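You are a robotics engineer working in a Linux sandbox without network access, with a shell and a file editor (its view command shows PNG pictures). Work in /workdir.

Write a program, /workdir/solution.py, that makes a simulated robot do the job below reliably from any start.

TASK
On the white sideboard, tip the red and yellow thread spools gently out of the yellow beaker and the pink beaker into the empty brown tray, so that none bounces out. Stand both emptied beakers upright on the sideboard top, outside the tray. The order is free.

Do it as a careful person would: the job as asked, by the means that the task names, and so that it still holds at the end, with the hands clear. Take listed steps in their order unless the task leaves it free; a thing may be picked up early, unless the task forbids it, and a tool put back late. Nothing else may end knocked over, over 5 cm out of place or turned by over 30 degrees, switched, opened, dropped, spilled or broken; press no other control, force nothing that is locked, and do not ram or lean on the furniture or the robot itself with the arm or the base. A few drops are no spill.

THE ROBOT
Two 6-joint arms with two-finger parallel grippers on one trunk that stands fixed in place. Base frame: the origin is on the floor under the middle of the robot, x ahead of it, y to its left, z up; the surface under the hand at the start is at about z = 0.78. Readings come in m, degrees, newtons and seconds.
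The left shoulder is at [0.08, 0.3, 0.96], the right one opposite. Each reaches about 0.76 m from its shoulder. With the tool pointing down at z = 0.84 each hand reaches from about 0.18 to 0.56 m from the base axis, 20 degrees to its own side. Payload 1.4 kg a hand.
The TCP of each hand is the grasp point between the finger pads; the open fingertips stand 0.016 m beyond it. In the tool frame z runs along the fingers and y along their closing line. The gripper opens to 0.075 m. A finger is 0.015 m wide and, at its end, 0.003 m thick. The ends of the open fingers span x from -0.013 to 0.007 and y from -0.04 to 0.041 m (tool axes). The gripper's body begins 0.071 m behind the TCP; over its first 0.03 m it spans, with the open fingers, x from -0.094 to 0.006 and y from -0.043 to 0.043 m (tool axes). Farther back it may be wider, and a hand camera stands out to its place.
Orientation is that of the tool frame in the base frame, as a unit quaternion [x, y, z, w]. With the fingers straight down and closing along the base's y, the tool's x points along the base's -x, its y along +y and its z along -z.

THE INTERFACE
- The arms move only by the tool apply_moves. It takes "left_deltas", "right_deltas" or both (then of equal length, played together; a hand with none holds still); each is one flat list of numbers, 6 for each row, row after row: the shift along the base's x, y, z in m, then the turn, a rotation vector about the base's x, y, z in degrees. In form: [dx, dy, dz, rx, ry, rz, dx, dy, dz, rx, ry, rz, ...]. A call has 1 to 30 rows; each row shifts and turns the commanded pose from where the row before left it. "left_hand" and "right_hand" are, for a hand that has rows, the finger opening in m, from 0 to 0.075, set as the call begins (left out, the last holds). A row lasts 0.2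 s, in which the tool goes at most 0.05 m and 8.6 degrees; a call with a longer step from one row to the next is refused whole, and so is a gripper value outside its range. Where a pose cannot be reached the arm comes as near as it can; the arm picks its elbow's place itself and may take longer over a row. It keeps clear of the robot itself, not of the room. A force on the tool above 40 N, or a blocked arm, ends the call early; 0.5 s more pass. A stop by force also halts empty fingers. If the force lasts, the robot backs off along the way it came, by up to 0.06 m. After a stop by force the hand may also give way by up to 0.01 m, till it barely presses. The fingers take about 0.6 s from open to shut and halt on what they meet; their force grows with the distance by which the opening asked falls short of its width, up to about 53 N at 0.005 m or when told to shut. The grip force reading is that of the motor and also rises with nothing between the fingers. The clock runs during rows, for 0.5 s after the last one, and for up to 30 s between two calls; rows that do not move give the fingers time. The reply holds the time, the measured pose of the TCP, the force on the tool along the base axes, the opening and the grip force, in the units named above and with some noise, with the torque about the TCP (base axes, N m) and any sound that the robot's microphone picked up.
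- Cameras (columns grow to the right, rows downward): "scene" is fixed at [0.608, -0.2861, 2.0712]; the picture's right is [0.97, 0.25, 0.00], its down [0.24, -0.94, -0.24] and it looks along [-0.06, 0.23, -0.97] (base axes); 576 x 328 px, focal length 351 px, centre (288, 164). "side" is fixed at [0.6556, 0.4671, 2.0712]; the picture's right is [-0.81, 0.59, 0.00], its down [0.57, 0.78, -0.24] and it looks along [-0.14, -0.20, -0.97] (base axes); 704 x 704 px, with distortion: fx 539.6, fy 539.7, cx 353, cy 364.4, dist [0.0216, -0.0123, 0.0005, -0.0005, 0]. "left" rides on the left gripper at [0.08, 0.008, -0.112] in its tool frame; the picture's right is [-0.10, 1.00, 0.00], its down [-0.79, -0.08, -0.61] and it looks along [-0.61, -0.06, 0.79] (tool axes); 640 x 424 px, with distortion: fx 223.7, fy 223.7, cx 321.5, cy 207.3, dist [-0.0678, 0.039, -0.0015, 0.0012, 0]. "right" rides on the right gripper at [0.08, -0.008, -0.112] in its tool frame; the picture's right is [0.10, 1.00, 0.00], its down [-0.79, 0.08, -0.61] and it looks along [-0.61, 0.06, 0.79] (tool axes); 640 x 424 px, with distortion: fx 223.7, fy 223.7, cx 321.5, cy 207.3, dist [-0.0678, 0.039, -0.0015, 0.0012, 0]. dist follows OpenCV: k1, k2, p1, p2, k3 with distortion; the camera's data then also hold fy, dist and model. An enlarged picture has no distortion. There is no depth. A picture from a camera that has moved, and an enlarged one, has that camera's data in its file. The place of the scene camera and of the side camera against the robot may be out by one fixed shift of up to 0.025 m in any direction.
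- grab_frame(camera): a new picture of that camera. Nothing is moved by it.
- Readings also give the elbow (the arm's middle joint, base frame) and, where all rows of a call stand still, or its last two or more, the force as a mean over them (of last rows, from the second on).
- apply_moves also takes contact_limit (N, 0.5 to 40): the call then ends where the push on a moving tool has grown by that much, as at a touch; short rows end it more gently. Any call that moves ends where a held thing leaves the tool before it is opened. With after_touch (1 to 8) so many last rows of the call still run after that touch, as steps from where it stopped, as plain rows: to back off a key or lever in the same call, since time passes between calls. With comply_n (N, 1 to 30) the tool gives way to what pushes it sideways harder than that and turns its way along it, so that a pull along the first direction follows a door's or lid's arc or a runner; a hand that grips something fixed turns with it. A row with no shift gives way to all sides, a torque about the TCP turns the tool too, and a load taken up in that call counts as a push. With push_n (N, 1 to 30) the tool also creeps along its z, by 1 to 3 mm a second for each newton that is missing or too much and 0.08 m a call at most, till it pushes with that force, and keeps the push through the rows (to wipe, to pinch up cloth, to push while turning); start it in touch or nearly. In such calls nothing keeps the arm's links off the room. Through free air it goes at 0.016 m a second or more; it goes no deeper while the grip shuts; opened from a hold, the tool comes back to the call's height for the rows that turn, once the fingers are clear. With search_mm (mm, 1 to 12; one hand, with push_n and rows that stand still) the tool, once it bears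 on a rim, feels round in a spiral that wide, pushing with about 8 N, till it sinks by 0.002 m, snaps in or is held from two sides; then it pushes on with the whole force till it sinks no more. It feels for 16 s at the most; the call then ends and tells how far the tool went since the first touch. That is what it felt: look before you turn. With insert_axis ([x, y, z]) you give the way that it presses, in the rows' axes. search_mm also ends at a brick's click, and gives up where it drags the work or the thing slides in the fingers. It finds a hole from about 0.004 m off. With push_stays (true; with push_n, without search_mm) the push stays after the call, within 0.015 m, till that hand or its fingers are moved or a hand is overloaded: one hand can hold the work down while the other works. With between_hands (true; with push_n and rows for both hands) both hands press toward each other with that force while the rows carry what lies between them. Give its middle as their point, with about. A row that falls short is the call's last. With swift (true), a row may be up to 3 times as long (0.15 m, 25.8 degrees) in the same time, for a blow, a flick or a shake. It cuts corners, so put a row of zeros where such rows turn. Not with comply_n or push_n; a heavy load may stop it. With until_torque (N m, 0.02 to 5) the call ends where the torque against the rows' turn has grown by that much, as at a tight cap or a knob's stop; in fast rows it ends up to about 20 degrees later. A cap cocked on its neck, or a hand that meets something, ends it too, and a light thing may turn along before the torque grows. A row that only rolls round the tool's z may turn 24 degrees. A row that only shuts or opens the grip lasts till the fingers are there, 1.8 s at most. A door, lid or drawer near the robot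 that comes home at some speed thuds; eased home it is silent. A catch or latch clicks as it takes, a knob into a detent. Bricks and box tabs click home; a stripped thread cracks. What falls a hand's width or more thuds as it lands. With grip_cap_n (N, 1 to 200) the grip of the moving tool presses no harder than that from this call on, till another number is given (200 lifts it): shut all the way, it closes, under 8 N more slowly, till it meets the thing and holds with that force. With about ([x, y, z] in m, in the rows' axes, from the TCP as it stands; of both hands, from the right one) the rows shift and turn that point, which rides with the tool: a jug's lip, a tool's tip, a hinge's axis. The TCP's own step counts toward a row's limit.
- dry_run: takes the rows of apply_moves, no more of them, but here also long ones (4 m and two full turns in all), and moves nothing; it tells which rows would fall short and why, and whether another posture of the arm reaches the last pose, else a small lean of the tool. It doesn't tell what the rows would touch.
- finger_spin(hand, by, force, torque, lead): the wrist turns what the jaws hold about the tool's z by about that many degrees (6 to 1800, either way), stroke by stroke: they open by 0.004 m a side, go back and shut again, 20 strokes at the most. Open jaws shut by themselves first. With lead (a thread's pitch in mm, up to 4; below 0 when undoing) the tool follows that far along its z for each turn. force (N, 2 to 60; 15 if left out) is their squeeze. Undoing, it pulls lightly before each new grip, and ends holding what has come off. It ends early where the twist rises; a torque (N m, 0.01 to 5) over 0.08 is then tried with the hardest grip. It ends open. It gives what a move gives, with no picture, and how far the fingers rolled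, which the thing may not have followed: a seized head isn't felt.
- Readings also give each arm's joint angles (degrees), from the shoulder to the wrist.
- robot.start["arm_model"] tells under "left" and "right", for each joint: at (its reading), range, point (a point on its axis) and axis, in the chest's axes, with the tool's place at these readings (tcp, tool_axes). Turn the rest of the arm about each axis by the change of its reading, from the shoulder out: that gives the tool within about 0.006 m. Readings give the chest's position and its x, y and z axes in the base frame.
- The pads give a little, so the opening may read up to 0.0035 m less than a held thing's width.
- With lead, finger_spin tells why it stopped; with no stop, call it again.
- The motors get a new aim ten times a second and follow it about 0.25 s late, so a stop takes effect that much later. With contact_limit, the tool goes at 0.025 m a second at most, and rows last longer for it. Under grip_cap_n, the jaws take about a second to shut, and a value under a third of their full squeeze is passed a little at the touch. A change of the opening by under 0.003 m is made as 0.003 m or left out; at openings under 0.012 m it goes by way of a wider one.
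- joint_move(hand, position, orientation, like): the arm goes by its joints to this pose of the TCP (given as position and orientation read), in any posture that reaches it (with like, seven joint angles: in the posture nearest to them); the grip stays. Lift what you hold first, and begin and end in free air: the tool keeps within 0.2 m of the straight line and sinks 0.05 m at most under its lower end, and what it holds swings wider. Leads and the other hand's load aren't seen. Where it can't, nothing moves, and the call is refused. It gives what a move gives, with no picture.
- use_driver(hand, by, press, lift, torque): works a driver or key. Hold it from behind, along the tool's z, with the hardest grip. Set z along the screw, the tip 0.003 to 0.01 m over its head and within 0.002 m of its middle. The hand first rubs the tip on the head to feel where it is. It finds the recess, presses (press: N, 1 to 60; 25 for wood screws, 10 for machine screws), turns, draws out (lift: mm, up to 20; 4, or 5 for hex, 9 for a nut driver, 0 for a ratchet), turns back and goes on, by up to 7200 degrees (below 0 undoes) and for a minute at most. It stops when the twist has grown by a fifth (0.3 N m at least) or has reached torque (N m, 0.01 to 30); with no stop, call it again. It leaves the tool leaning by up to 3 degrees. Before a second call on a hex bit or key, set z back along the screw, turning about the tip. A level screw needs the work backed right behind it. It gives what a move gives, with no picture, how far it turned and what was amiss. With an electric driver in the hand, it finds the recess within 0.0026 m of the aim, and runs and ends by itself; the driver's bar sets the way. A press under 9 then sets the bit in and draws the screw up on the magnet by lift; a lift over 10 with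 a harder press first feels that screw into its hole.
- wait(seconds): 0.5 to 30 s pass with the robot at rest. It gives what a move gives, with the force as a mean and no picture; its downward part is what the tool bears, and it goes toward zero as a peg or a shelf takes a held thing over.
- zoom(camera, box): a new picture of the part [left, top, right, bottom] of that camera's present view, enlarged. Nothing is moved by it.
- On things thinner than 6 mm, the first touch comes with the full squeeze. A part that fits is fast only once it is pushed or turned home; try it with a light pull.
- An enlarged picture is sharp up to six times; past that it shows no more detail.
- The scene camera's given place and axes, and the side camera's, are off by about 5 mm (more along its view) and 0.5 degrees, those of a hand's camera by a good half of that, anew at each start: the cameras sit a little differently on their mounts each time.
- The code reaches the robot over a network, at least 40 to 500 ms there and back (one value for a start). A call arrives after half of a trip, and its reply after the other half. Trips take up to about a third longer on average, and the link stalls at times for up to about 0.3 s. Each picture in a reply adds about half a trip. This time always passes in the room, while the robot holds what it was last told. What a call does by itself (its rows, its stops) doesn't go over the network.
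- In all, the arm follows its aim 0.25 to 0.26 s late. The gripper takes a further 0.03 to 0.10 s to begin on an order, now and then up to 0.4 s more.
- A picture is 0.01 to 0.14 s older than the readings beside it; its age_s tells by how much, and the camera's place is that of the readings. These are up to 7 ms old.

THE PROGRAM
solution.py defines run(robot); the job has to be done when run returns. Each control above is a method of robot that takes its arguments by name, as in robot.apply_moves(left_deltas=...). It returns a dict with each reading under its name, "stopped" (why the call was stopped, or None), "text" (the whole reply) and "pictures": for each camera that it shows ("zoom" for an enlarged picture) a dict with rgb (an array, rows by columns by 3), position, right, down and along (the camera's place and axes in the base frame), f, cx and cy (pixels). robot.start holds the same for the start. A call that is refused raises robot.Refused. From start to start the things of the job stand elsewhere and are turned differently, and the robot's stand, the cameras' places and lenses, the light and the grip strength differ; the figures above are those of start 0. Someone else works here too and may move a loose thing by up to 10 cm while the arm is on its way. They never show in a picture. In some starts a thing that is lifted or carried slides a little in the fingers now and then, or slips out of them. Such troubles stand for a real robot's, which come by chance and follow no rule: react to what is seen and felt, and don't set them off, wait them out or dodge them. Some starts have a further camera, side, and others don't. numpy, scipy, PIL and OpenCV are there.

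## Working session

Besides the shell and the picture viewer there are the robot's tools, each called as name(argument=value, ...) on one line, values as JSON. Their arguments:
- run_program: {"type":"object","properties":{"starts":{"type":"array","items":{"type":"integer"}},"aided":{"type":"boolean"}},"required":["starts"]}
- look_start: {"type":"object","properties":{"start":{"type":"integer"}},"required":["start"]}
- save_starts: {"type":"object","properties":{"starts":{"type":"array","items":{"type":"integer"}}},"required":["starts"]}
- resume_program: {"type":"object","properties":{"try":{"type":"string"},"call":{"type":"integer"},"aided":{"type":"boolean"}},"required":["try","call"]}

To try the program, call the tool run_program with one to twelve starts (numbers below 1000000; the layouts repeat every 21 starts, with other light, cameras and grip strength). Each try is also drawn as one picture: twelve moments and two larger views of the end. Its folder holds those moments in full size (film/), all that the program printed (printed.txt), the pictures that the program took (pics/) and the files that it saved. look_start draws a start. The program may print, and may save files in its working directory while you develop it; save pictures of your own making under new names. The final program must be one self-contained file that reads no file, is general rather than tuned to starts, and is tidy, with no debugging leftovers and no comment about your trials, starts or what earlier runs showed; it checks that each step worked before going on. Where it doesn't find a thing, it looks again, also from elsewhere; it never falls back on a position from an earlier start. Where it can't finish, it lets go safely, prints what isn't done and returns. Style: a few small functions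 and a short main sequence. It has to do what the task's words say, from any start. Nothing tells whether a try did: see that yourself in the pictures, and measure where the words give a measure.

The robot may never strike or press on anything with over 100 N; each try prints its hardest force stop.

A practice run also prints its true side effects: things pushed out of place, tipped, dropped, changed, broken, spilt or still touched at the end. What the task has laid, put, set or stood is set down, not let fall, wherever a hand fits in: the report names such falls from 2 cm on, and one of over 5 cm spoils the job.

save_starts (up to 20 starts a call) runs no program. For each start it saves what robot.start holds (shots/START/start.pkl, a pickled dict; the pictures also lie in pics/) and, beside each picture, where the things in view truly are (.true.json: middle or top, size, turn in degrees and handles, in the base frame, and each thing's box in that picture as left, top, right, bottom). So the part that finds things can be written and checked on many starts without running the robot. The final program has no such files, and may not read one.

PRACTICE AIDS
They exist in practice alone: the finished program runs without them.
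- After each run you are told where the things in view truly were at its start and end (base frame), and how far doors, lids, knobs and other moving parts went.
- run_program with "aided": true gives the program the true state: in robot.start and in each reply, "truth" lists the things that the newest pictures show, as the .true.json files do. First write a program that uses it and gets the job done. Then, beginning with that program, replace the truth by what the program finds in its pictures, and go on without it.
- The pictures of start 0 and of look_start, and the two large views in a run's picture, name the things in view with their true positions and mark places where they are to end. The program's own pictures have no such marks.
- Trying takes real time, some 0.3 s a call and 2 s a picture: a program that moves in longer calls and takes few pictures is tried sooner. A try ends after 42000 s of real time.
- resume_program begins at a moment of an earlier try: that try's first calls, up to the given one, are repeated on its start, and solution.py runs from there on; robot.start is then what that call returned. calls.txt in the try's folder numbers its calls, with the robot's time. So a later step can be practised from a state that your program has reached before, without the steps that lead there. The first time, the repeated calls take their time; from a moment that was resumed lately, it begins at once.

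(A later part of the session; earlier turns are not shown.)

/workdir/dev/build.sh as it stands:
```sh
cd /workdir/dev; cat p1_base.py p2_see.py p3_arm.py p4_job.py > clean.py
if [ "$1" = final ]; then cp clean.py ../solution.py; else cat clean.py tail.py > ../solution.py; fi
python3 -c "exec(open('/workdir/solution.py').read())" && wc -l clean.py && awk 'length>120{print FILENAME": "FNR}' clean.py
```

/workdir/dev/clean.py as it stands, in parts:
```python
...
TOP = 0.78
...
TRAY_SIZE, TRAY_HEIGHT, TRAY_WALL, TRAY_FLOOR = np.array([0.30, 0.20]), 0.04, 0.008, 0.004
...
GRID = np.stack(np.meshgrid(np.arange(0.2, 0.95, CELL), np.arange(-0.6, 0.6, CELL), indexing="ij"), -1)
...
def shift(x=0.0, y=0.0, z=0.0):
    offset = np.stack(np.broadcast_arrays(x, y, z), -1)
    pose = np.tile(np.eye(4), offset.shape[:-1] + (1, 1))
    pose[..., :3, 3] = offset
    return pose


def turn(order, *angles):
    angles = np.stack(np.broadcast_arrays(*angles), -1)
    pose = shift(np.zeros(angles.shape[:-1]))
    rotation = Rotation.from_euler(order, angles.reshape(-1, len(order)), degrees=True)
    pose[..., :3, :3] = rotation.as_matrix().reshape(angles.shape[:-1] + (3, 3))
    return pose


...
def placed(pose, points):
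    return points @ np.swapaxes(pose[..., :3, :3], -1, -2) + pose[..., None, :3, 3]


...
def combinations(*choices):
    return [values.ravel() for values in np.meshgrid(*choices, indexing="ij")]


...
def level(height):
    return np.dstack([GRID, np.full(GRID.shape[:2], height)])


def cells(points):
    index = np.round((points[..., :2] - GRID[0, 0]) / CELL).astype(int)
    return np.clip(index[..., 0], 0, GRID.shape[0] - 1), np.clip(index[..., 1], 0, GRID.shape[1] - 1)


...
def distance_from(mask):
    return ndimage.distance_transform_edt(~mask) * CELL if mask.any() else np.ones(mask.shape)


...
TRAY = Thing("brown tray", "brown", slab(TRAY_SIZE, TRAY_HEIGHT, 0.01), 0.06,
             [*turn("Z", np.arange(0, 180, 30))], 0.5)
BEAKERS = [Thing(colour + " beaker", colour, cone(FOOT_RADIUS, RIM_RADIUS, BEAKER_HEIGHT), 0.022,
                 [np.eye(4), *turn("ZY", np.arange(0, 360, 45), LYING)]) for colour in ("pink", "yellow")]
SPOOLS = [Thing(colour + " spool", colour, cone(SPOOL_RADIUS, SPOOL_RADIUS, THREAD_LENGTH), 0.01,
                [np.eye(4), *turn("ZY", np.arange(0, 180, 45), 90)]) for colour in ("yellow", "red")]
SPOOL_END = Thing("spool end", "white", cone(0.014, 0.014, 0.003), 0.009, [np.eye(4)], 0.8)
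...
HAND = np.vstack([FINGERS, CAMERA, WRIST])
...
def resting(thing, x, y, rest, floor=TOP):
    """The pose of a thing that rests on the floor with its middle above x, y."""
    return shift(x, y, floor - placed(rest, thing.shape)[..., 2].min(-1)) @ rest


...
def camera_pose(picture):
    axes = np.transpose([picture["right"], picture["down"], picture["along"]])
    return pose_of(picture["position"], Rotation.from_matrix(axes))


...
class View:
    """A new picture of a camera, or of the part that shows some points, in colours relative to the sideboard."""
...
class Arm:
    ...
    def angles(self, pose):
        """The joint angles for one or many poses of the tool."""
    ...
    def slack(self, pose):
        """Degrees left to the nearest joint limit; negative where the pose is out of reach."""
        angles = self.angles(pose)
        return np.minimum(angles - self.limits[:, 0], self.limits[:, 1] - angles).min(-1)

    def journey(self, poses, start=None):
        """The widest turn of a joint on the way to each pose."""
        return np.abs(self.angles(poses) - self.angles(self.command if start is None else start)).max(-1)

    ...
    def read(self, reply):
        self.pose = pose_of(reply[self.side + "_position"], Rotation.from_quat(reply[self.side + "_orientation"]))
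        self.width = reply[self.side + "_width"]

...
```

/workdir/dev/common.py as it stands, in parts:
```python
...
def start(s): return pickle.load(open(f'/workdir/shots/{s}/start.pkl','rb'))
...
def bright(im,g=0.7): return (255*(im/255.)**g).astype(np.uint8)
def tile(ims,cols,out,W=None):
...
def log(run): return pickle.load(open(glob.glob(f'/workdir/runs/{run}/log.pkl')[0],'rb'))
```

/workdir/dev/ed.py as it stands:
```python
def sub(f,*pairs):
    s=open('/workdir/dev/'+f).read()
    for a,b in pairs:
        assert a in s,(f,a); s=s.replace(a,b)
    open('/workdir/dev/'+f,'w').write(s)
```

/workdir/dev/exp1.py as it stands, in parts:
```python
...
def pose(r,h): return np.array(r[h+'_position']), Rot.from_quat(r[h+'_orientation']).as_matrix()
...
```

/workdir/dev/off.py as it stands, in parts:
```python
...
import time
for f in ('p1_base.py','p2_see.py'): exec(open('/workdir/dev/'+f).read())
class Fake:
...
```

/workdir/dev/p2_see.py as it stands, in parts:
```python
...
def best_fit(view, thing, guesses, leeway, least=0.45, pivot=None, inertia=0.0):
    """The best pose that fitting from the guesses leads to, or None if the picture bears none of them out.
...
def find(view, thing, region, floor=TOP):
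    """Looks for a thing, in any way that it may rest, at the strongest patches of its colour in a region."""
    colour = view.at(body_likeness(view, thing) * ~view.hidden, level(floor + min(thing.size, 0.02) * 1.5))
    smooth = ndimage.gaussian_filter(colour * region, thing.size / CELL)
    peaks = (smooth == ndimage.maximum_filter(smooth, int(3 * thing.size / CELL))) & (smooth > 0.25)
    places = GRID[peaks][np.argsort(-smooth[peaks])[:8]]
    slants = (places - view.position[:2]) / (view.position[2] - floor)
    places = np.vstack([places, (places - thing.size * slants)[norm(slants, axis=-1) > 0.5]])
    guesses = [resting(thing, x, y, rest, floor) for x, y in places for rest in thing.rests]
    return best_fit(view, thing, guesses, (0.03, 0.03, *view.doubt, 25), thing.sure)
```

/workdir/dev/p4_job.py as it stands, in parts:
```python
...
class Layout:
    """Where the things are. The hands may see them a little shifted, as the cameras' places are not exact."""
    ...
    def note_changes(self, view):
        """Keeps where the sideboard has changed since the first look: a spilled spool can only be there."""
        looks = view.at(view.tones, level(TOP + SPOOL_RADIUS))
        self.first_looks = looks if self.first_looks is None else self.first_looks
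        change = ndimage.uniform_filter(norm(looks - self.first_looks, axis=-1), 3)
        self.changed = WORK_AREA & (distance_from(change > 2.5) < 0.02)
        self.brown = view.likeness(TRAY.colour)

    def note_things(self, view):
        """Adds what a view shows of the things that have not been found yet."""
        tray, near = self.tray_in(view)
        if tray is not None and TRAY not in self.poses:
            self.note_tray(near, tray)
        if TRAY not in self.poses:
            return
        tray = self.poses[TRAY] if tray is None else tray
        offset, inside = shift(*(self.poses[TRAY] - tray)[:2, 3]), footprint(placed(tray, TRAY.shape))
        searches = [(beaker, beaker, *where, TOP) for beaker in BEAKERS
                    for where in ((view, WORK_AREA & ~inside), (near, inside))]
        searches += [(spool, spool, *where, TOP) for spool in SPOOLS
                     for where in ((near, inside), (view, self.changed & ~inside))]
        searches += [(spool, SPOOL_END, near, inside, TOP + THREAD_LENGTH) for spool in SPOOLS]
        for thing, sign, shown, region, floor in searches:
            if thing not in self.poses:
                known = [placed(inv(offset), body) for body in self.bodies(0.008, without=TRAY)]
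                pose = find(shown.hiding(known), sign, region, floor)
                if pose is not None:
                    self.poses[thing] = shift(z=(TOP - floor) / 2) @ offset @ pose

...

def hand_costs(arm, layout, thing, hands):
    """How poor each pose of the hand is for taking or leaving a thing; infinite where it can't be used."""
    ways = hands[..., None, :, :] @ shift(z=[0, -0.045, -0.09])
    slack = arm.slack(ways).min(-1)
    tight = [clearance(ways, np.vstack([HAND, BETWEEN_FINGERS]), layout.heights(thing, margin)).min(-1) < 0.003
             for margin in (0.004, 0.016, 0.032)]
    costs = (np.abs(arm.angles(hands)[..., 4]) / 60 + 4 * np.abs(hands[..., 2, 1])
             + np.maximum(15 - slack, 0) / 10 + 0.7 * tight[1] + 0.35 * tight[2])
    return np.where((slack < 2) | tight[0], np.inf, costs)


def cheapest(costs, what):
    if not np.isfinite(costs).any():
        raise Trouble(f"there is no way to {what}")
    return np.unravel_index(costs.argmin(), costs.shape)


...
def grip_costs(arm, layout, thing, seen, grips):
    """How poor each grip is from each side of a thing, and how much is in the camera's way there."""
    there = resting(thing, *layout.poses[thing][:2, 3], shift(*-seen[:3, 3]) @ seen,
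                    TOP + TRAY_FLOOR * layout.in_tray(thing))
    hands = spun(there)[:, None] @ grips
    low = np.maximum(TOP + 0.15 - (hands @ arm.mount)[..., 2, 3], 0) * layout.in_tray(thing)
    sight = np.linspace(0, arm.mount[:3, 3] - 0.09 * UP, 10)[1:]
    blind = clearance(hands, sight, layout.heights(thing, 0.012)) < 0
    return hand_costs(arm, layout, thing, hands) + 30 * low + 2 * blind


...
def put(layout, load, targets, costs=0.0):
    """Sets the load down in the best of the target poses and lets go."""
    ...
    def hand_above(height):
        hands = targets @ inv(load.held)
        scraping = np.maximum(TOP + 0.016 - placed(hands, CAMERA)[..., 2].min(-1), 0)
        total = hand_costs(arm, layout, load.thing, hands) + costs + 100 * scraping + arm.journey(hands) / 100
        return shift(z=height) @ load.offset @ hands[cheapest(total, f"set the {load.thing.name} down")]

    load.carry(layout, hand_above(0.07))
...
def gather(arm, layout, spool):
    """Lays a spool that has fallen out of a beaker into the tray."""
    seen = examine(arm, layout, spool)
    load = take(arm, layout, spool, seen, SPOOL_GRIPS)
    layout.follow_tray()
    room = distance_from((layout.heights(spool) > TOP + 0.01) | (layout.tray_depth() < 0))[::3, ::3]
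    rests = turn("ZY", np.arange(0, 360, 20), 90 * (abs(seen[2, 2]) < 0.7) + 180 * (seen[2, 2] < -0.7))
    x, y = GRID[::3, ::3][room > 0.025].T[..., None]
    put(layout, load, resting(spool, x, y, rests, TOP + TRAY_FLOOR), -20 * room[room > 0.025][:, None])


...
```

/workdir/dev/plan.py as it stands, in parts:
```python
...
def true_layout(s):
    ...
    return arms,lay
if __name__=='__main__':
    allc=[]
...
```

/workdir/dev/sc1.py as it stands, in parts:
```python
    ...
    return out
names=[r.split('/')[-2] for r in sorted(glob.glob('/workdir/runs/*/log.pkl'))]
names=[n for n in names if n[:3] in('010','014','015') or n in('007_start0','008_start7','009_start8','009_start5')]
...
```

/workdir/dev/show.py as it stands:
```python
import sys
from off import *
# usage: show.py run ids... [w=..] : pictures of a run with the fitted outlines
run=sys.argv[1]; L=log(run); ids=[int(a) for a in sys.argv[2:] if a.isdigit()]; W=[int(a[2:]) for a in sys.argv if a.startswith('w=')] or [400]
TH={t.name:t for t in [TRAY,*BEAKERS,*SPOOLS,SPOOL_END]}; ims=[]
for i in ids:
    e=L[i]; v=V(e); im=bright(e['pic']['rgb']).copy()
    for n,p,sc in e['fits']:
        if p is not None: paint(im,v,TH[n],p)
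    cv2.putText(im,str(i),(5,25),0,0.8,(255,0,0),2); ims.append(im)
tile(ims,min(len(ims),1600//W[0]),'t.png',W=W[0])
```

run_program(starts=[32,28,30,34,31], aided=true)

```text
start 32: the program ran to its end; ended at 258 s after 115 calls; force stops 0; side effects: catchall was pushed out of place; picture: runs/019_start32/film.png
truly, at the start (base frame, m): plastic beaker middle [0.52, -0.2, 0.823], turned 0.0 degrees; catch-all tray middle [0.545, -0.047, 0.8], turned 3.0 degrees; thread spool middle [0.52, -0.2, 0.809], turned 0.0 degrees; sideboard top top [0.652, 0.095, 0.78], turned -90.0 degrees; plastic beaker middle [0.52, 0.3, 0.823], turned 0.0 degrees; thread spool middle [0.52, 0.3, 0.809], turned 0.0 degrees; hand sanitiser bottle middle [0.41, -0.445, 0.83], turned -60.0 degrees; toothbrush middle [0.451, 0.46, 0.787], turned -30.0 degrees; baby oil bottle middle [0.6, -0.42, 0.868], turned 0.0 degrees; hand wipes pack middle [0.505, 0.57, 0.85], turned -15.0 degrees; baby wipes pack middle [0.505, 0.57, 0.807], turned 160.0 degrees; tape roll middle [0.71, 0.2, 0.792], turned 0.0 degrees; carved money toad middle [0.735, 0.4, 0.845], turned 0.0 degrees; sticky notes pack middle [0.583, -0.003, 0.795], turned 93.0 degrees; card wallet case middle [0.73, -0.42, 0.791], turned 0.0 degrees; cotton pads pack middle [0.695, 0.512, 0.825], turned -5.0 degrees
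truly, at the end (base frame, m): plastic beaker middle [0.574, -0.298, 0.823], turned -35.0 degrees; catch-all tray middle [0.596, -0.107, 0.8], turned 16.0 degrees; thread spool middle [0.542, -0.183, 0.798], turned 172.0 degrees; sideboard top top [0.652, 0.095, 0.78], turned -90.0 degrees; plastic beaker middle [0.538, 0.219, 0.823], turned -11.0 degrees; thread spool middle [0.51, -0.079, 0.798], turned 118.0 degrees; hand sanitiser bottle middle [0.41, -0.445, 0.83], turned -60.0 degrees; toothbrush middle [0.451, 0.46, 0.787], turned -30.0 degrees; hand wipes pack middle [0.505, 0.57, 0.85], turned -15.0 degrees; ballpoint pen middle [0.45, 0.687, 0.784], turned 5.0 degrees; baby wipes pack middle [0.505, 0.57, 0.807], turned 160.0 degrees
truly, parts that move: sideboard near door turns from 0 (shut) to 100 (open) degrees: 0 at the start, 0 to 0 on the way, 0 at the end; sideboard top drawer slides from 0 (shut) to 363 (open) mm: 0 at the start, 0 to 0 on the way, 0 at the end; sideboard second drawer slides from 0 (shut) to 363 (open) mm: 0 at the start, 0 to 0 on the way, 0 at the end
Done: both spools are in the tray, both beakers stand.

start 28: the program ran to its end; ended at 368 s after 164 calls; force stops 0; side effects: none; picture: runs/019_start28/film.png
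truly, at the start (base frame, m): plastic beaker middle [0.52, -0.3, 0.823], turned 0.0 degrees; catch-all tray middle [0.511, -0.037, 0.8], turned 88.0 degrees; thread spool middle [0.52, -0.3, 0.809], turned 0.0 degrees; sideboard top top [0.652, -0.005, 0.78], turned -90.0 degrees; plastic beaker middle [0.52, 0.2, 0.823], turned 0.0 degrees; thread spool middle [0.52, 0.2, 0.809], turned 0.0 degrees; hand sanitiser bottle middle [0.41, -0.545, 0.83], turned -60.0 degrees; toothbrush middle [0.451, 0.36, 0.787], turned -30.0 degrees; hand wipes pack middle [0.505, 0.47, 0.85], turned -15.0 degrees; baby wipes pack middle [0.505, 0.47, 0.807], turned 160.0 degrees; baby oil bottle middle [0.6, -0.52, 0.868], turned 0.0 degrees; ballpoint pen middle [0.45, 0.587, 0.784], turned 5.0 degrees; sticky notes pack middle [0.47, 0.004, 0.795], turned 178.0 degrees; cotton pads pack middle [0.695, 0.412, 0.825], turned -5.0 degrees; carved money toad middle [0.735, 0.3, 0.845], turned 0.0 degrees; tape roll middle [0.71, 0.1, 0.792], turned 0.0 degrees
truly, at the end (base frame, m): plastic beaker middle [0.533, -0.3, 0.823], turned 0.0 degrees; catch-all tray middle [0.511, -0.037, 0.8], turned 88.0 degrees; thread spool middle [0.478, -0.07, 0.798], turned -121.0 degrees; sideboard top top [0.652, -0.005, 0.78], turned -90.0 degrees; plastic beaker middle [0.513, 0.171, 0.823], turned 60.0 degrees; thread spool middle [0.569, 0.233, 0.794], turned -38.0 degrees; hand sanitiser bottle middle [0.41, -0.545, 0.83], turned -60.0 degrees; ballpoint pen middle [0.45, 0.587, 0.784], turned 5.0 degrees
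truly, parts that move: sideboard near door turns from 0 (shut) to 100 (open) degrees: 0 at the start, 0 to 0 on the way, 0 at the end; sideboard top drawer slides from 0 (shut) to 363 (open) mm: 0 at the start, 0 to 0 on the way, 0 at the end; sideboard second drawer slides from 0 (shut) to 363 (open) mm: 0 at the start, 0 to 0 on the way, 0 at the end
the yellow spool has moved as the hand came near
the yellow spool has moved as the hand came near
the yellow spool has moved as the hand came near
the yellow spool has moved as the hand came near
the yellow spool has moved as the hand came near
the yellow spool has moved as the hand came near
Done: both spools are in the tray, both beakers stand.

start 30: the program ran to its end; ended at 296 s after 126 calls; force stops 0; side effects: none; picture: runs/019_start30/film.png
truly, at the start (base frame, m): plastic beaker middle [0.52, -0.25, 0.823], turned 0.0 degrees; catch-all tray middle [0.508, -0.029, 0.8], turned 109.0 degrees; thread spool middle [0.52, -0.25, 0.809], turned 0.0 degrees; sideboard top top [0.652, 0.045, 0.78], turned -90.0 degrees; plastic beaker middle [0.52, 0.25, 0.823], turned 0.0 degrees; thread spool middle [0.52, 0.25, 0.809], turned 0.0 degrees; toothbrush middle [0.451, 0.41, 0.787], turned -30.0 degrees; hand sanitiser bottle middle [0.41, -0.495, 0.83], turned -60.0 degrees; hand wipes pack middle [0.505, 0.52, 0.85], turned -15.0 degrees; baby wipes pack middle [0.505, 0.52, 0.807], turned 160.0 degrees; baby oil bottle middle [0.6, -0.47, 0.868], turned 0.0 degrees; sticky notes pack middle [0.455, -0.004, 0.795], turned -161.0 degrees; cotton pads pack middle [0.695, 0.462, 0.825], turned -5.0 degrees; carved money toad middle [0.735, 0.35, 0.845], turned 0.0 degrees; ballpoint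 pen middle [0.45, 0.637, 0.784], turned 5.0 degrees; tape roll middle [0.71, 0.15, 0.792], turned 0.0 degrees
truly, at the end (base frame, m): plastic beaker middle [0.532, -0.261, 0.823], turned 1.0 degrees; catch-all tray middle [0.508, -0.029, 0.8], turned 109.0 degrees; thread spool middle [0.519, -0.109, 0.798], turned 100.0 degrees; sideboard top top [0.652, 0.045, 0.78], turned -90.0 degrees; plastic beaker middle [0.527, 0.215, 0.823], turned 0.0 degrees; thread spool middle [0.586, 0.275, 0.794], turned -42.0 degrees; hand sanitiser bottle middle [0.41, -0.495, 0.83], turned -60.0 degrees; ballpoint pen middle [0.45, 0.637, 0.784], turned 5.0 degrees; hand wipes pack middle [0.505, 0.52, 0.85], turned -15.0 degrees; toothbrush middle [0.451, 0.41, 0.787], turned -30.0 degrees; baby wipes pack middle [0.505, 0.52, 0.807], turned 160.0 degrees
truly, parts that move: sideboard near door turns from 0 (shut) to 100 (open) degrees: 0 at the start, 0 to 0 on the way, 0 at the end; sideboard top drawer slides from 0 (shut) to 363 (open) mm: 0 at the start, 0 to 0 on the way, 0 at the end
there is no way to grip the yellow spool
there is no way to grip the yellow spool
there is no way to grip the yellow spool
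there is no way to grip the yellow spool
there is no way to grip the yellow spool
there is no way to grip the yellow spool
Not done: the yellow spool was not seen in the tray

start 34: the program ran to its end; ended at 420 s after 169 calls; force stops 0; side effects: spool on the floor; picture: runs/019_start34/film.png
truly, at the start (base frame, m): plastic beaker middle [0.52, -0.25, 0.823], turned 0.0 degrees; catch-all tray middle [0.497, 0.037, 0.8], turned -96.0 degrees; thread spool middle [0.52, -0.25, 0.809], turned 0.0 degrees; sideboard top top [0.652, 0.045, 0.78], turned -90.0 degrees; plastic beaker middle [0.52, 0.25, 0.823], turned 0.0 degrees; thread spool middle [0.52, 0.25, 0.809], turned 0.0 degrees; toothbrush middle [0.451, 0.41, 0.787], turned -30.0 degrees; hand sanitiser bottle middle [0.41, -0.495, 0.83], turned -60.0 degrees; hand wipes pack middle [0.505, 0.52, 0.85], turned -15.0 degrees; baby wipes pack middle [0.505, 0.52, 0.807], turned 160.0 degrees; baby oil bottle middle [0.6, -0.47, 0.868], turned 0.0 degrees; sticky notes pack middle [0.534, -0.007, 0.795], turned -6.0 degrees; cotton pads pack middle [0.695, 0.462, 0.825], turned -5.0 degrees; carved money toad middle [0.735, 0.35, 0.845], turned 0.0 degrees; ballpoint pen middle [0.45, 0.637, 0.784], turned 5.0 degrees; tape roll middle [0.71, 0.15, 0.792], turned 0.0 degrees
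truly, at the end (base frame, m): plastic beaker middle [0.527, -0.246, 0.823], turned 1.0 degrees; catch-all tray middle [0.497, 0.037, 0.8], turned -96.0 degrees; thread spool middle [0.567, 0.089, 0.798], turned -130.0 degrees; sideboard top top [0.652, 0.045, 0.78], turned -90.0 degrees; plastic beaker middle [0.537, 0.256, 0.823], turned 0.0 degrees; thread spool middle [0.405, 0.525, 0.014], turned 131.0 degrees; hand sanitiser bottle middle [0.41, -0.495, 0.83], turned -60.0 degrees; ballpoint pen middle [0.45, 0.637, 0.784], turned 5.0 degrees; hand wipes pack middle [0.505, 0.52, 0.85], turned -15.0 degrees; toothbrush middle [0.451, 0.41, 0.787], turned -30.0 degrees
truly, parts that move: sideboard near door turns from 0 (shut) to 100 (open) degrees: 0 at the start, 0 to 0 on the way, 0 at the end; sideboard top drawer slides from 0 (shut) to 363 (open) mm: 0 at the start, 0 to 0 on the way, 0 at the end; sideboard second drawer slides from 0 (shut) to 363 (open) mm: 0 at the start, 0 to 0 on the way, 0 at the end
Done: both spools are in the tray, both beakers stand.

start 31: the program ran to its end; ended at 476 s after 213 calls; force stops 0; side effects: beaker tipped; spool on the floor; beaker was dropped, not set down; picture: runs/019_start31/film.png
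truly, at the start (base frame, m): plastic beaker middle [0.52, -0.2, 0.823], turned 0.0 degrees; catch-all tray middle [0.511, 0.023, 0.8], turned -95.0 degrees; thread spool middle [0.52, -0.2, 0.809], turned 0.0 degrees; sideboard top top [0.652, 0.095, 0.78], turned -90.0 degrees; plastic beaker middle [0.52, 0.3, 0.823], turned 0.0 degrees; thread spool middle [0.52, 0.3, 0.809], turned 0.0 degrees; hand sanitiser bottle middle [0.41, -0.445, 0.83], turned -60.0 degrees; toothbrush middle [0.451, 0.46, 0.787], turned -30.0 degrees; baby oil bottle middle [0.6, -0.42, 0.868], turned 0.0 degrees; hand wipes pack middle [0.505, 0.57, 0.85], turned -15.0 degrees; baby wipes pack middle [0.505, 0.57, 0.807], turned 160.0 degrees; sticky notes pack middle [0.549, -0.021, 0.795], turned -5.0 degrees; tape roll middle [0.71, 0.2, 0.792], turned 0.0 degrees; carved money toad middle [0.735, 0.4, 0.845], turned 0.0 degrees; card wallet case middle [0.73, -0.42, 0.791], turned 0.0 degrees; cotton pads pack middle [0.695, 0.512, 0.825], turned -5.0 degrees
truly, at the end (base frame, m): plastic beaker middle [0.211, -0.858, 0.03], turned 141.0 degrees; catch-all tray middle [0.506, 0.025, 0.8], turned -94.0 degrees; thread spool middle [-0.133, -0.485, 0.014], turned 127.0 degrees; sideboard top top [0.652, 0.095, 0.78], turned -90.0 degrees; plastic beaker middle [0.54, 0.306, 0.823], turned 3.0 degrees; thread spool middle [0.446, 0.115, 0.798], turned -173.0 degrees; hand sanitiser bottle middle [0.41, -0.445, 0.83], turned -60.0 degrees; toothbrush middle [0.451, 0.46, 0.787], turned -30.0 degrees; ballpoint pen middle [0.45, 0.687, 0.784], turned 5.0 degrees; hand wipes pack middle [0.505, 0.57, 0.85], turned -15.0 degrees
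truly, parts that move: sideboard near door turns from 0 (shut) to 100 (open) degrees: 0 at the start, 0 to 0 on the way, 0 at the end; sideboard top drawer slides from 0 (shut) to 363 (open) mm: 0 at the start, 0 to 0 on the way, 0 at the end; sideboard second drawer slides from 0 (shut) to 363 (open) mm: 0 at the start, 0 to 0 on the way, 0 at the end
staged drop
the right arm was stopped: stopped in row 7 (right hand): the held thing left the tool; the commanded pose is now the measured one
Not done: the red spool was not seen in the tray; the yellow beaker was not seen standing beside it
```

```bash
cd /workdir/dev; python3 brief.py 019 | grep -v "no way to grip\|yellow spool has moved"; grep -v "^ *tip\|fixed_views\|spool end" ../runs/019_start31/log.txt | cut -c1-170 | grep -A48 STAGED
```

```text
28 eP rP gY gY gY gY gY gY eY | out106@61 off[-42,109,-47] lag-12 ; out117@38 off[14,-1,1] lag1 | low 10,41,28 tray 0.99,0.95 ck  
30 eP gY gY gY gY gY gY eY | out102@54 off[-21,142,-28] lag1 ; out114@38 off[13,7,3] lag3 | low 24,22 tray 0.98,0.86 ck  
31 eP eY rY eP eP | out114@51 off[-16,-7,-15] lag1 ; lip40 ; out102@26 off[-14,-12,-6] lag5 ; out99@25 off[-16,-12,-3] lag5 | low 24,22,26 tray 1.00,1.02,0.97,0.97 ck  hand12
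     TROUBLE in empty staged drop
     STOP call 83 stopped in row 7 (right hand): the held thing left the tool; the commanded pose is now the measur
     TROUBLE in take the right arm was stopped: stopped in row 7 (right hand): the held thing left the tool; the co
     TROUBLE in raise_fallen the right arm was stopped: stopped in row 7 (right hand): the held thing left the tool
     MOVED call 84 plastic beaker [142, -299, -6]
     MOVED call 85 plastic beaker [-6, 3, -1]
32 eP gY eY | out106@57 off[-121,247,-42] lag-11 ; out114@57 off[-4,8,-3] lag5 | low 27,2,25 tray 0.98,1.00 ck  
     MOVED call 61 catch-all tray [-5, -9, 0]
     MOVED call 62 catch-all tray [6, -11, 0]
     MOVED call 64 plastic beaker [25, -50, 0]
     MOVED call 64 catch-all tray [45, -36, 0]
     MOVED call 65 plastic beaker [2, -5, 0]
     MOVED call 65 catch-all tray [5, -4, 0]
34 eP eY eP | out118@42 off[19,173,-3] lag1 ; out108@42 off[-2,7,-4] lag4 ; out103@26 off[-12,-9,-4] lag0 | low 28,24,26 tray 0.95,1.00,0.97 ck  hand12
  STAGED drop [('plastic beaker', [430, -172, 810], 86), ('thread spool', [416, -173, 797], 91), ('plastic beaker', [531, 302, 823], 0), ('thread spool', [446, 115, 798],
  TROUBLE in pour staged drop
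  TROUBLE in empty staged drop
let_go c 65
let_go c 65
  #21 c71 scene tray_in/note_things brown tray 0.78 [521, 4, 811] tilt 1 err [15, -21, 11] true tilt 0
  #21 c71 scene tray_in/note_things yellow spool 0.79 [458, 84, 794] tilt 90 err [12, -31, -4] true tilt 90
raise_fallen yellow beaker c 71
  #22 c73 right look/examine yellow beaker 1.03 [435, -170, 815] tilt 84 err [5, 2, 5] true tilt 86
take yellow beaker c 73
  #23 c75 right look/take yellow beaker 1.02 [435, -168, 816] tilt 85 err [5, 4, 6] true tilt 86
  glide 2,2,0 1,1,-1
  #24 c78 right look/take yellow beaker 0.91 [435, -169, 816] tilt 88 err [5, 3, 6] true tilt 86
  glide -6,0,0
  #25 c80 right look/take yellow beaker 0.96 [436, -168, 815] tilt 88 err [6, 4, 5] true tilt 86
  glide 1,-1,1
  STOP call 83 stopped in row 7 (right hand): the held thing left the tool; the commanded pose is now the measured one
  TROUBLE in take the right arm was stopped: stopped in row 7 (right hand): the held thing left the tool; the commanded pose is now the measured one
  TROUBLE in raise_fallen the right arm was stopped: stopped in row 7 (right hand): the held thing left the tool; the commanded pose is now the measured one
let_go c 83
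let_go c 83
  MOVED call 84 plastic beaker [142, -299, -6]
  MOVED call 85 plastic beaker [-6, 3, -1]
  #27 c89 scene tray_in/note_things brown tray 0.81 [521, 3, 810] tilt 1 err [15, -22, 10] true tilt 0
  #27 c89 scene tray_in/note_things yellow beaker 0.14 
  #27 c89 scene tray_in/note_things yellow spool 0.79 [458, 84, 794] tilt 90 err [12, -31, -4] true tilt 90
  #29 c91 side tray_in/note_things brown tray 0.87 [503, 33, 805] tilt 0 err [-3, 8, 5] true tilt 0
  #29 c91 side tray_in/note_things yellow beaker 0.00 
  #30 c93 left look/all_views brown tray 0.88 [492, 26, 794] tilt 5 err [-14, 1, -6] true tilt 0
  #30 c93 left look/all_views yellow beaker 0.00 
  #30 c93 left look/all_views yellow beaker 0.39 
  #31 c95 left look/all_views brown tray 0.87 [517, 14, 811] tilt 5 err [11, -11, 11] true tilt 0
  #31 c95 left look/all_views yellow beaker 0.00 
  #31 c95 left look/all_views yellow beaker 0.21 
  #32 c98 right look/all_views brown tray 0.88 [516, 32, 801] tilt 1 err [10, 7, 1] true tilt 0
  #32 c98 right look/all_views yellow beaker 0.00 
  #32 c98 right look/all_views yellow beaker 0.41 
  #33 c100 right look/all_views brown tray 0.86 [509, 27, 795] tilt 1 err [3, 2, -5] true tilt 0
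  #33 c100 right look/all_views yellow beaker 0.00 
  #33 c100 right look/all_views yellow beaker 0.13 
empty pink beaker c 101
sight_tray pink beaker c 101
  plan at [508, 25] head 80 lip [23, 31, 41, 52, 63, 74, 86] slack 11
  #34 c104 left look/sight_tray brown tray 0.97 [498, 23, 808] tilt 4 err [-8, -2, 8] true tilt 0
  plan at [520, 25] head 80 lip [22, 31, 41, 52, 63, 74, 86] slack 10
  #35 c106 left look/examine pink beaker 0.98 [518, 297, 820] tilt 3 err [-13, -5, -3] true tilt 0
take pink beaker c 106
  #36 c108 left look/take pink beaker 0.91 [524, 297, 813] tilt 5 err [-7, -5, -10] true tilt 0
  glide -8,1,-1 0,1,1
```

```bash
cd /workdir/dev && grep -v "^ *tip\|fixed_views\|spool end" ../runs/019_start32/log.txt | cut -c1-150 | grep -A42 "^gather"; for s in 28 34; do echo $s; grep "spool" ../runs/019_start$s/log.txt | grep "err" | grep -v "tip\|look/" | cut -c1-130 | tail -8; done;  grep -v "^ *tip\|fixed_views\|spool end\|tray_in" ../runs/019_start28/log.txt | cut -c1-150 | grep -A9 "^gather" | head -22
```

```text
gather yellow spool c 46
  #14 c48 left look/examine yellow spool 0.89 [576, 321, 788] tilt 88 err [42, 0, -6] true tilt 90
take yellow spool c 48
  #15 c50 left look/take yellow spool 1.09 [548, 319, 798] tilt 85 err [14, -2, 4] true tilt 90
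  glide -3,1,-7 -4,1,-6
  #16 c53 left look/take yellow spool 1.10 [542, 316, 802] tilt 86 err [8, -5, 8] true tilt 90
  glide -1,0,10
  #17 c55 left look/take yellow spool 1.10 [539, 316, 800] tilt 87 err [5, -5, 6] true tilt 90
  glide 2,-1,4
  #18 c59 left look/check yellow spool 1.10 [536, 316, 866] tilt 89 err [6, -5, 7] true tilt 91
  held [9, -2, 8] [2, 88] w 0.0498
put c 60
  MOVED call 61 catch-all tray [-5, -9, 0]
  MOVED call 61 sticky notes pack [-6, -8, 0]
  MOVED call 62 catch-all tray [6, -11, 0]
  MOVED call 62 sticky notes pack [4, -9, 0]
  #20 c63 left look/check yellow spool 1.09 [448, -4, 837] tilt 90 err [13, -15, 5] true tilt 88
  held [7, -2, 8] [2, 88] w 0.0498
  MOVED call 64 plastic beaker [25, -50, 0]
  MOVED call 64 catch-all tray [45, -36, 0]
  MOVED call 64 sticky notes pack [37, -32, 0]
  MOVED call 65 plastic beaker [2, -5, 0]
  MOVED call 65 catch-all tray [5, -4, 0]
  MOVED call 65 sticky notes pack [6, -4, 0]
  glide -3,3,-9 2,-2,12
  STOP call 67 stopped in row 2 (left hand): the force on the tool changed by as much as was asked; the commanded pose now lies on the row's line, as 
  lowered 2 force [-0.8, 0.5, 0.2] w 0.0498
  #22 c73 scene tray_in/note_things brown tray 0.84 [604, -104, 805] tilt 0 err [7, 3, 5] true tilt 0
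  #22 c73 scene tray_in/note_things yellow spool 1.09 [514, -76, 794] tilt 90 err [4, 3, -4] true tilt 90
empty yellow beaker c 73
sight_tray yellow beaker c 73
  plan at [536, -97] head -90 lip [34, 31, 41, 52, 63] slack 13
  #23 c75 right look/sight_tray brown tray 1.00 [596, -102, 802] tilt 0 err [-1, 5, 2] true tilt 0
  plan at [536, -97] head -90 lip [34, 31, 41, 52, 63] slack 12
  #24 c77 right look/examine yellow beaker 0.96 [541, -259, 826] tilt 1 err [-6, -3, 3] true tilt 0
take yellow beaker c 77
  #25 c79 right look/take yellow beaker 0.71 [538, -259, 824] tilt 1 err [-9, -3, 1] true tilt 0
  glide -3,-2,-5 1,-1,-1
  #26 c82 right look/take yellow beaker 0.67 [545, -256, 821] tilt 1 err [-2, 0, -2] true tilt 0
  glide -2,-1,1
  #27 c84 right look/take yellow beaker 0.54 [546, -255, 821] tilt 1 err [-1, 1, -2] true tilt 0
  glide 3,0,4
  #28 c88 right look/check yellow beaker 0.93 [541, -254, 886] tilt 2 err [-1, 0, -1] true tilt 2
28
  #25 c79 scene fixed_views/all_views yellow spool 0.71 [587, 257, 793] tilt 90 err [18, 24, -1] true tilt 90
  #29 c87 scene fixed_views/all_views yellow spool 0.73 [587, 257, 793] tilt 90 err [18, 24, -1] true tilt 90
  #33 c95 scene fixed_views/all_views yellow spool 0.75 [587, 257, 793] tilt 90 err [18, 24, -1] true tilt 90
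  #37 c103 scene fixed_views/all_views yellow spool 0.75 [587, 257, 793] tilt 90 err [18, 24, -1] true tilt 90
  #41 c111 scene fixed_views/all_views yellow spool 0.71 [587, 257, 793] tilt 90 err [18, 24, -1] true tilt 90
  #45 c119 scene fixed_views/all_views yellow spool 0.69 [587, 257, 793] tilt 90 err [18, 24, -1] true tilt 90
  #58 c164 scene tray_in/note_things yellow spool 0.60 [526, 0, 802] tilt 0 err [48, 70, 4] true tilt 90
  #58 c164 scene tray_in/note_things red spool 0.99 [490, -49, 793] tilt 90 err [12, 21, -5] true tilt 90
34
  #31 c100 scene tray_in/note_things red spool 0.79 [569, 100, 794] tilt 90 err [2, 11, -4] true tilt 90
  #50 c157 scene tray_in/note_things red spool 0.79 [568, 100, 794] tilt 90 err [1, 11, -4] true tilt 90
gather yellow spool c 72
  #23 c74 left look/examine yellow spool 1.04 [555, 243, 775] tilt 86 err [-14, 10, -19] true tilt 90
take yellow spool c 74
  TROUBLE in take the yellow spool has moved as the hand came near
  TROUBLE in gather the yellow spool has moved as the hand came near
let_go c 76
let_go c 78
gather yellow spool c 80
  #27 c82 left look/examine yellow spool 1.06 [555, 243, 774] tilt 86 err [-14, 10, -20] true tilt 90
take yellow spool c 82
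  TROUBLE in take the yellow spool has moved as the hand came near
  TROUBLE in gather the yellow spool has moved as the hand came near
let_go c 84
let_go c 86
gather yellow spool c 88
  #31 c90 left look/examine yellow spool 1.08 [556, 243, 774] tilt 87 err [-13, 10, -20] true tilt 90
take yellow spool c 90
  TROUBLE in take the yellow spool has moved as the hand came near
  TROUBLE in gather the yellow spool has moved as the hand came near
let_go c 92
let_go c 94
gather yellow spool c 96
```

```bash
cd /workdir/dev && cat > lim.py <<'EOF'
import sys; sys.argv=['x']
exec(open('plan.py').read().split("if __name__")[0])
np.set_printoptions(precision=3,suppress=True)
for run,i,side,s in (('019_start32',18,0,32),('019_start32',20,0,32)):
    arms,lay=true_layout(s); arm=arms[side]; e=log(run)[i]; P=camera_pose(e['pic'])@inv(arm.mount)
    print(arm.angles(P), P[:3], placed(P,HAND)[:,2].min())
EOF
python3 lim.py; grep "spool" ../runs/019_start34/log.txt | grep -v tip | tail -8 | cut -c1-140; python3 show.py 019_start28 23 24 58 && cp t.png t1.png && python3 show.py 019_start32 17 18 20 21 && python3 -c "
from common import *
b,a=[cv2.imread(f) for f in ('t1.png','t.png')]
cv2.imwrite('t.png',np.vstack([a,cv2.copyMakeBorder(b,0,0,0,a.shape[1]-b.shape[1],0)]))"
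```

```text
[  4.53  -54.003  67.067  56.451 -17.127  43.561] [[-0.658  0.663  0.357  0.536]
 [ 0.609  0.747 -0.267  0.318]
 [-0.444  0.041 -0.895  0.879]] 0.8597447346309862
[-39.061 -19.337   9.359  94.363   0.582   9.696] [[-0.656  0.751  0.082  0.452]
 [ 0.749  0.66  -0.054 -0.007]
 [-0.095  0.026 -0.995  0.848]] 0.8301718533510055
  #35 c106 left look/all_views spool end 0.52 
  #36 c109 right look/all_views spool end 0.49 
  #37 c111 right look/all_views spool end 0.79 
  #50 c157 scene tray_in/note_things red spool 0.79 [568, 100, 794] tilt 90 err [1, 11, -4] true tilt 90
  #53 c161 left look/all_views spool end 0.57 
  #54 c163 left look/all_views spool end 0.49 
  #55 c166 right look/all_views spool end 0.48 
  #56 c168 right look/all_views spool end 0.82 [586, 171, 838] tilt 2 err [19, 82, 40] true tilt 90
```

View /workdir/dev/t.png

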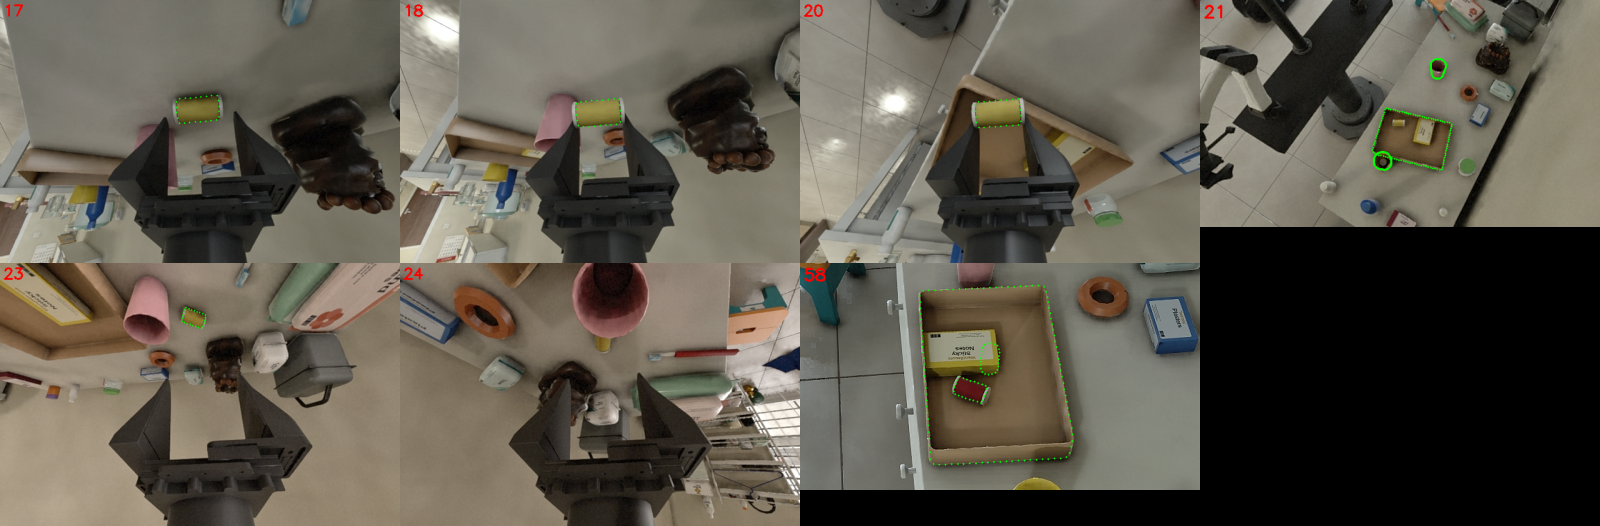

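```bash
cd /workdir/dev && python3 - <<'EOF'
from ed import sub
sub('p2_see.py',('''    return best_fit(view, thing, guesses, (0.03, 0.03, *view.doubt, 25), thing.sure)
''','''    pose = best_fit(view, thing, guesses, (0.03, 0.03, *view.doubt, 25), thing.sure)
    return pose if pose is not None and region[cells(pose[:3, 3])] else None
'''))
sub('p4_job.py',('''since the first look: a spilled spool can only be there."""''','''since the first look: a loose spool can only be there."""'''),
('''distance_from(change > 2.5) < 0.02)''','''distance_from(change > 2.5) < 0.013)'''),
('''        searches = [(beaker, beaker, *where, TOP)''','''        changed = self.changed[cells(placed(offset, level(TOP)))]
        searches = [(beaker, beaker, *where, TOP)'''),
('''((near, inside), (view, self.changed & ~inside))]''','''((near, changed & inside), (view, changed & ~inside))]'''),
('''(spool, SPOOL_END, near, inside, TOP''','''(spool, SPOOL_END, near, changed & inside, TOP'''),
('''def hand_costs(arm, layout, thing, hands):''','''def hand_costs(arm, layout, thing, hands, offset=np.eye(4)):'''),
('''    slack = arm.slack(ways).min(-1)
''','''    slack = arm.slack(offset @ ways).min(-1)
'''),
('''    return hand_costs(arm, layout, thing, hands) + 30 * low + 2 * blind''','''    return hand_costs(arm, layout, thing, hands, seen @ inv(there)) + 30 * low + 2 * blind'''),
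('''        total = hand_costs(arm, layout, load.thing, hands) + costs + 100 * scraping + arm.journey(hands) / 100
        return shift(z=height) @ load.offset @ hands[cheapest(total, f"set the {load.thing.name} down")]
''','''        total = hand_costs(arm, layout, load.thing, hands, load.offset) + 100 * scraping + arm.journey(hands) / 100
        return shift(z=height) @ load.offset @ hands[cheapest(total + costs, f"set the {load.thing.name} down")]
'''),
('''    rests = turn("ZY", np.arange(0, 360, 20), 90 * (abs(seen[2, 2]) < 0.7) + 180 * (seen[2, 2] < -0.7))
    x, y = GRID[::3, ::3][room > 0.025].T[..., None]
    put(layout, load, resting(spool, x, y, rests, TOP + TRAY_FLOOR), -20 * room[room > 0.025][:, None])
''','''    headings, spins = combinations(np.arange(0, 360, 20), [-30, 0, 30])
    rests = turn("ZYZ", headings, 90 * round(np.arccos(seen[2, 2].clip(-1, 1)) / (np.pi / 2)), spins)
    x, y = GRID[::3, ::3][room > 0.03].T[..., None]
    put(layout, load, resting(spool, x, y, rests, TOP + TRAY_FLOOR), -40 * room[room > 0.03][:, None])
'''))
EOF
cat off.py; sh build.sh
```

```text
from common import *
import time
for f in ('p1_base.py','p2_see.py'): exec(open('/workdir/dev/'+f).read())
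class Fake:
    def __init__(s,pic,cam): s.pic=pic; s.start={'pictures':{cam:pic}}
    def zoom(s,**k): return {'pictures':{'zoom':s.pic}}
def V(e): return View(Fake(e['pic'],e['cam']),e['cam'])
SC=[]
_fit=fit
def fit(*a):
    r=_fit(*a); v,l,th=a[:3]
    SC.append((r[0],r[1]+(mouth_agreement(v,l,th,r[0]) if th in BEAKERS else flange_agreement(v,l,r[0]) if th in SPOOLS else 0))); return r
def paint(im,v,thing,pose,col=(0,255,0)):
    for u in v.pixels(outline(v,placed(pose,thing.shape),100 if thing.size>.02 else 24)[0]):
        if np.abs(u).max()<5000: cv2.circle(im,tuple(u.round().astype(int).tolist()),1,col,-1)
S=(0,2,3,7,9,11,14,15,18,19)
1004 clean.py
```

```bash
cd /workdir/dev && cat > replay.py <<'EOF'
# offline: replays the scene-camera surveys of logged runs
import sys; args=sys.argv[1:]; sys.argv=['x']+[a for a in args if '=>' in a]
exec(open('plan.py').read().split("if __name__")[0])
from multiprocessing import Pool
class Feed:
    def __init__(s,st): s.start=st; s.q=[]
    def zoom(s,**k): return {'pictures':{'zoom':s.q.pop(0)}}
def one(d):
    name=d.split('/')[-1]; L=log(name); out=Counter(); notes=[]
    firsts=[i for i,e in enumerate(L[:-1]) if e['cam']=='scene' and e['tag']=='fixed_views/all_views' and L[i+1]['tag'].startswith('tray_in')]
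    if not firsts: return out,notes
    s=int(name.split('start')[1]); st=dict(start(s)) if s<40 else {'pictures':{'scene':L[firsts[0]]['pic']}}
    r=Feed(st); lay=Layout(r,[])
    for i in firsts:
        r.q=[L[i]['pic'],L[i+1]['pic']]; v=View(r,'scene'); lay.poses={}; lay.note_changes(v); lay.note_things(v)
        T=L[i]['truth'] or []; tr=[t for t in T if 'tray' in t['name']]
        if not tr or TRAY not in lay.poses: continue
        off=lay.poses[TRAY][:2,3]-tr[0]['centre'][:2]; bs=[t['centre'] for t in T if 'beaker' in t['name']]
        loose=[t for t in T if 'spool' in t['name'] and min([norm(np.subtract(t['centre'],b)) for b in bs],default=1)>0.05 and t['centre'][2]>0.7]
        found=[lay.poses[p][:2,3]-off for p in SPOOLS if p in lay.poses]
        for t in loose:
            ok=any(norm(f-t['centre'][:2])<0.03 for f in found); out['hit' if ok else 'miss']+=1
            if not ok: notes.append(f"miss {name}:{i+1} tilt {t['tilt']} z {t['centre'][2]}")
        for f in found:
            if not any(norm(f-t['centre'][:2])<0.03 for t in loose): out['false']+=1; notes.append(f'false {name}:{i+1}')
        out['beakers',sum(b in lay.poses for b in BEAKERS)-len([b for b in bs if b[2]>.7])]+=1
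    return out,notes
if __name__=='__main__':
    ds=[d for d in sorted(glob.glob('/workdir/runs/0*_start*')) if int(d.split('/')[-1][:3])>=8 and glob.glob(d+'/log.pkl')]
    tot=Counter()
    for o,n in Pool(4).imap(one,ds):
        tot+=o
        if n: print(*n,sep='; ')
    print(tot)
EOF
nproc; time OMP_NUM_THREADS=1 python3 replay.py
```

```text
2
miss 015_start22:44 tilt 122 z 0.809; miss 015_start22:59 tilt 122 z 0.809
miss 015_start24:50 tilt 90 z 0.798
miss 015_start27:9 tilt 90 z 0.798; miss 015_start27:12 tilt 90 z 0.798; miss 015_start27:18 tilt 90 z 0.798; miss 015_start27:24 tilt 90 z 0.798; miss 015_start27:27 tilt 90 z 0.798; miss 015_start27:30 tilt 90 z 0.798; miss 015_start27:37 tilt 90 z 0.798; miss 015_start27:50 tilt 90 z 0.798; miss 015_start27:59 tilt 90 z 0.798; miss 015_start27:72 tilt 90 z 0.798; miss 015_start27:85 tilt 90 z 0.798
miss 015_start28:32 tilt 116 z 0.808
miss 016_start27:9 tilt 90 z 0.798; miss 016_start27:14 tilt 90 z 0.798; miss 016_start27:21 tilt 90 z 0.798; miss 016_start27:26 tilt 90 z 0.798; miss 016_start27:31 tilt 90 z 0.798; miss 016_start27:34 tilt 90 z 0.798; miss 016_start27:48 tilt 90 z 0.798
miss 016_start31:13 tilt 90 z 0.794; miss 016_start31:18 tilt 90 z 0.794; miss 016_start31:23 tilt 90 z 0.794; miss 016_start31:28 tilt 90 z 0.794; miss 016_start31:33 tilt 90 z 0.794; miss 016_start31:38 tilt 90 z 0.794; miss 016_start31:43 tilt 90 z 0.794; miss 016_start31:53 tilt 90 z 0.794; miss 016_start31:62 tilt 90 z 0.794; miss 016_start31:71 tilt 90 z 0.794; miss 016_start31:80 tilt 90 z 0.794; miss 016_start31:88 tilt 90 z 0.794; miss 016_start31:97 tilt 90 z 0.794; miss 016_start31:106 tilt 90 z 0.794
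false 017_start23:9; miss 017_start23:38 tilt 90 z 0.798; miss 017_start23:50 tilt 90 z 0.798
miss 017_start26:21 tilt 90 z 0.798; miss 017_start26:35 tilt 90 z 0.798
miss 018_start30:44 tilt 116 z 0.808
Counter({('beakers', 0): 312, 'hit': 258, 'miss': 41, ('beakers', -1): 15, 'false': 1})
real	4m32.246s
user	8m3.217s
sys	0m3.996s
```

```bash
cd /workdir/dev && sed -i 's|^    tot=Counter()|    ds=[d for d in ds if any(a in d for a in args)] or ds; tot=Counter()|' replay.py && OMP_NUM_THREADS=1 python3 replay.py 015_start24 016_start27 016_start31 017_start23 017_start26 "changed & inside=>inside" " and region[cells(pose[:3, 3])]=>" "< 0.013)=>< 0.02)" | cut -c1-200; python3 show.py 015_start24 50 && cp t.png t1.png; python3 - <<'EOF'
from common import *
tile([bright(log(r)[i]['pic']['rgb']) for r,i in (('015_start24',50),('016_start27',9),('016_start31',12),('017_start23',38),('017_start26',21),('018_start30',44))],3,'t.png',W=450)
EOF
```

```text
miss 015_start24:50 tilt 90 z 0.798
miss 016_start27:9 tilt 90 z 0.798; miss 016_start27:14 tilt 90 z 0.798; miss 016_start27:21 tilt 90 z 0.798; miss 016_start27:26 tilt 90 z 0.798; miss 016_start27:31 tilt 90 z 0.798; miss 016_start27
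miss 016_start31:13 tilt 90 z 0.794; miss 016_start31:18 tilt 90 z 0.794; miss 016_start31:23 tilt 90 z 0.794; miss 016_start31:28 tilt 90 z 0.794; miss 016_start31:33 tilt 90 z 0.794; miss 016_start3
false 017_start23:9
miss 017_start26:21 tilt 90 z 0.798; miss 017_start26:35 tilt 90 z 0.798
Counter({('beakers', 0): 36, 'miss': 24, 'hit': 9, ('beakers', -1): 5, 'false': 1})
```

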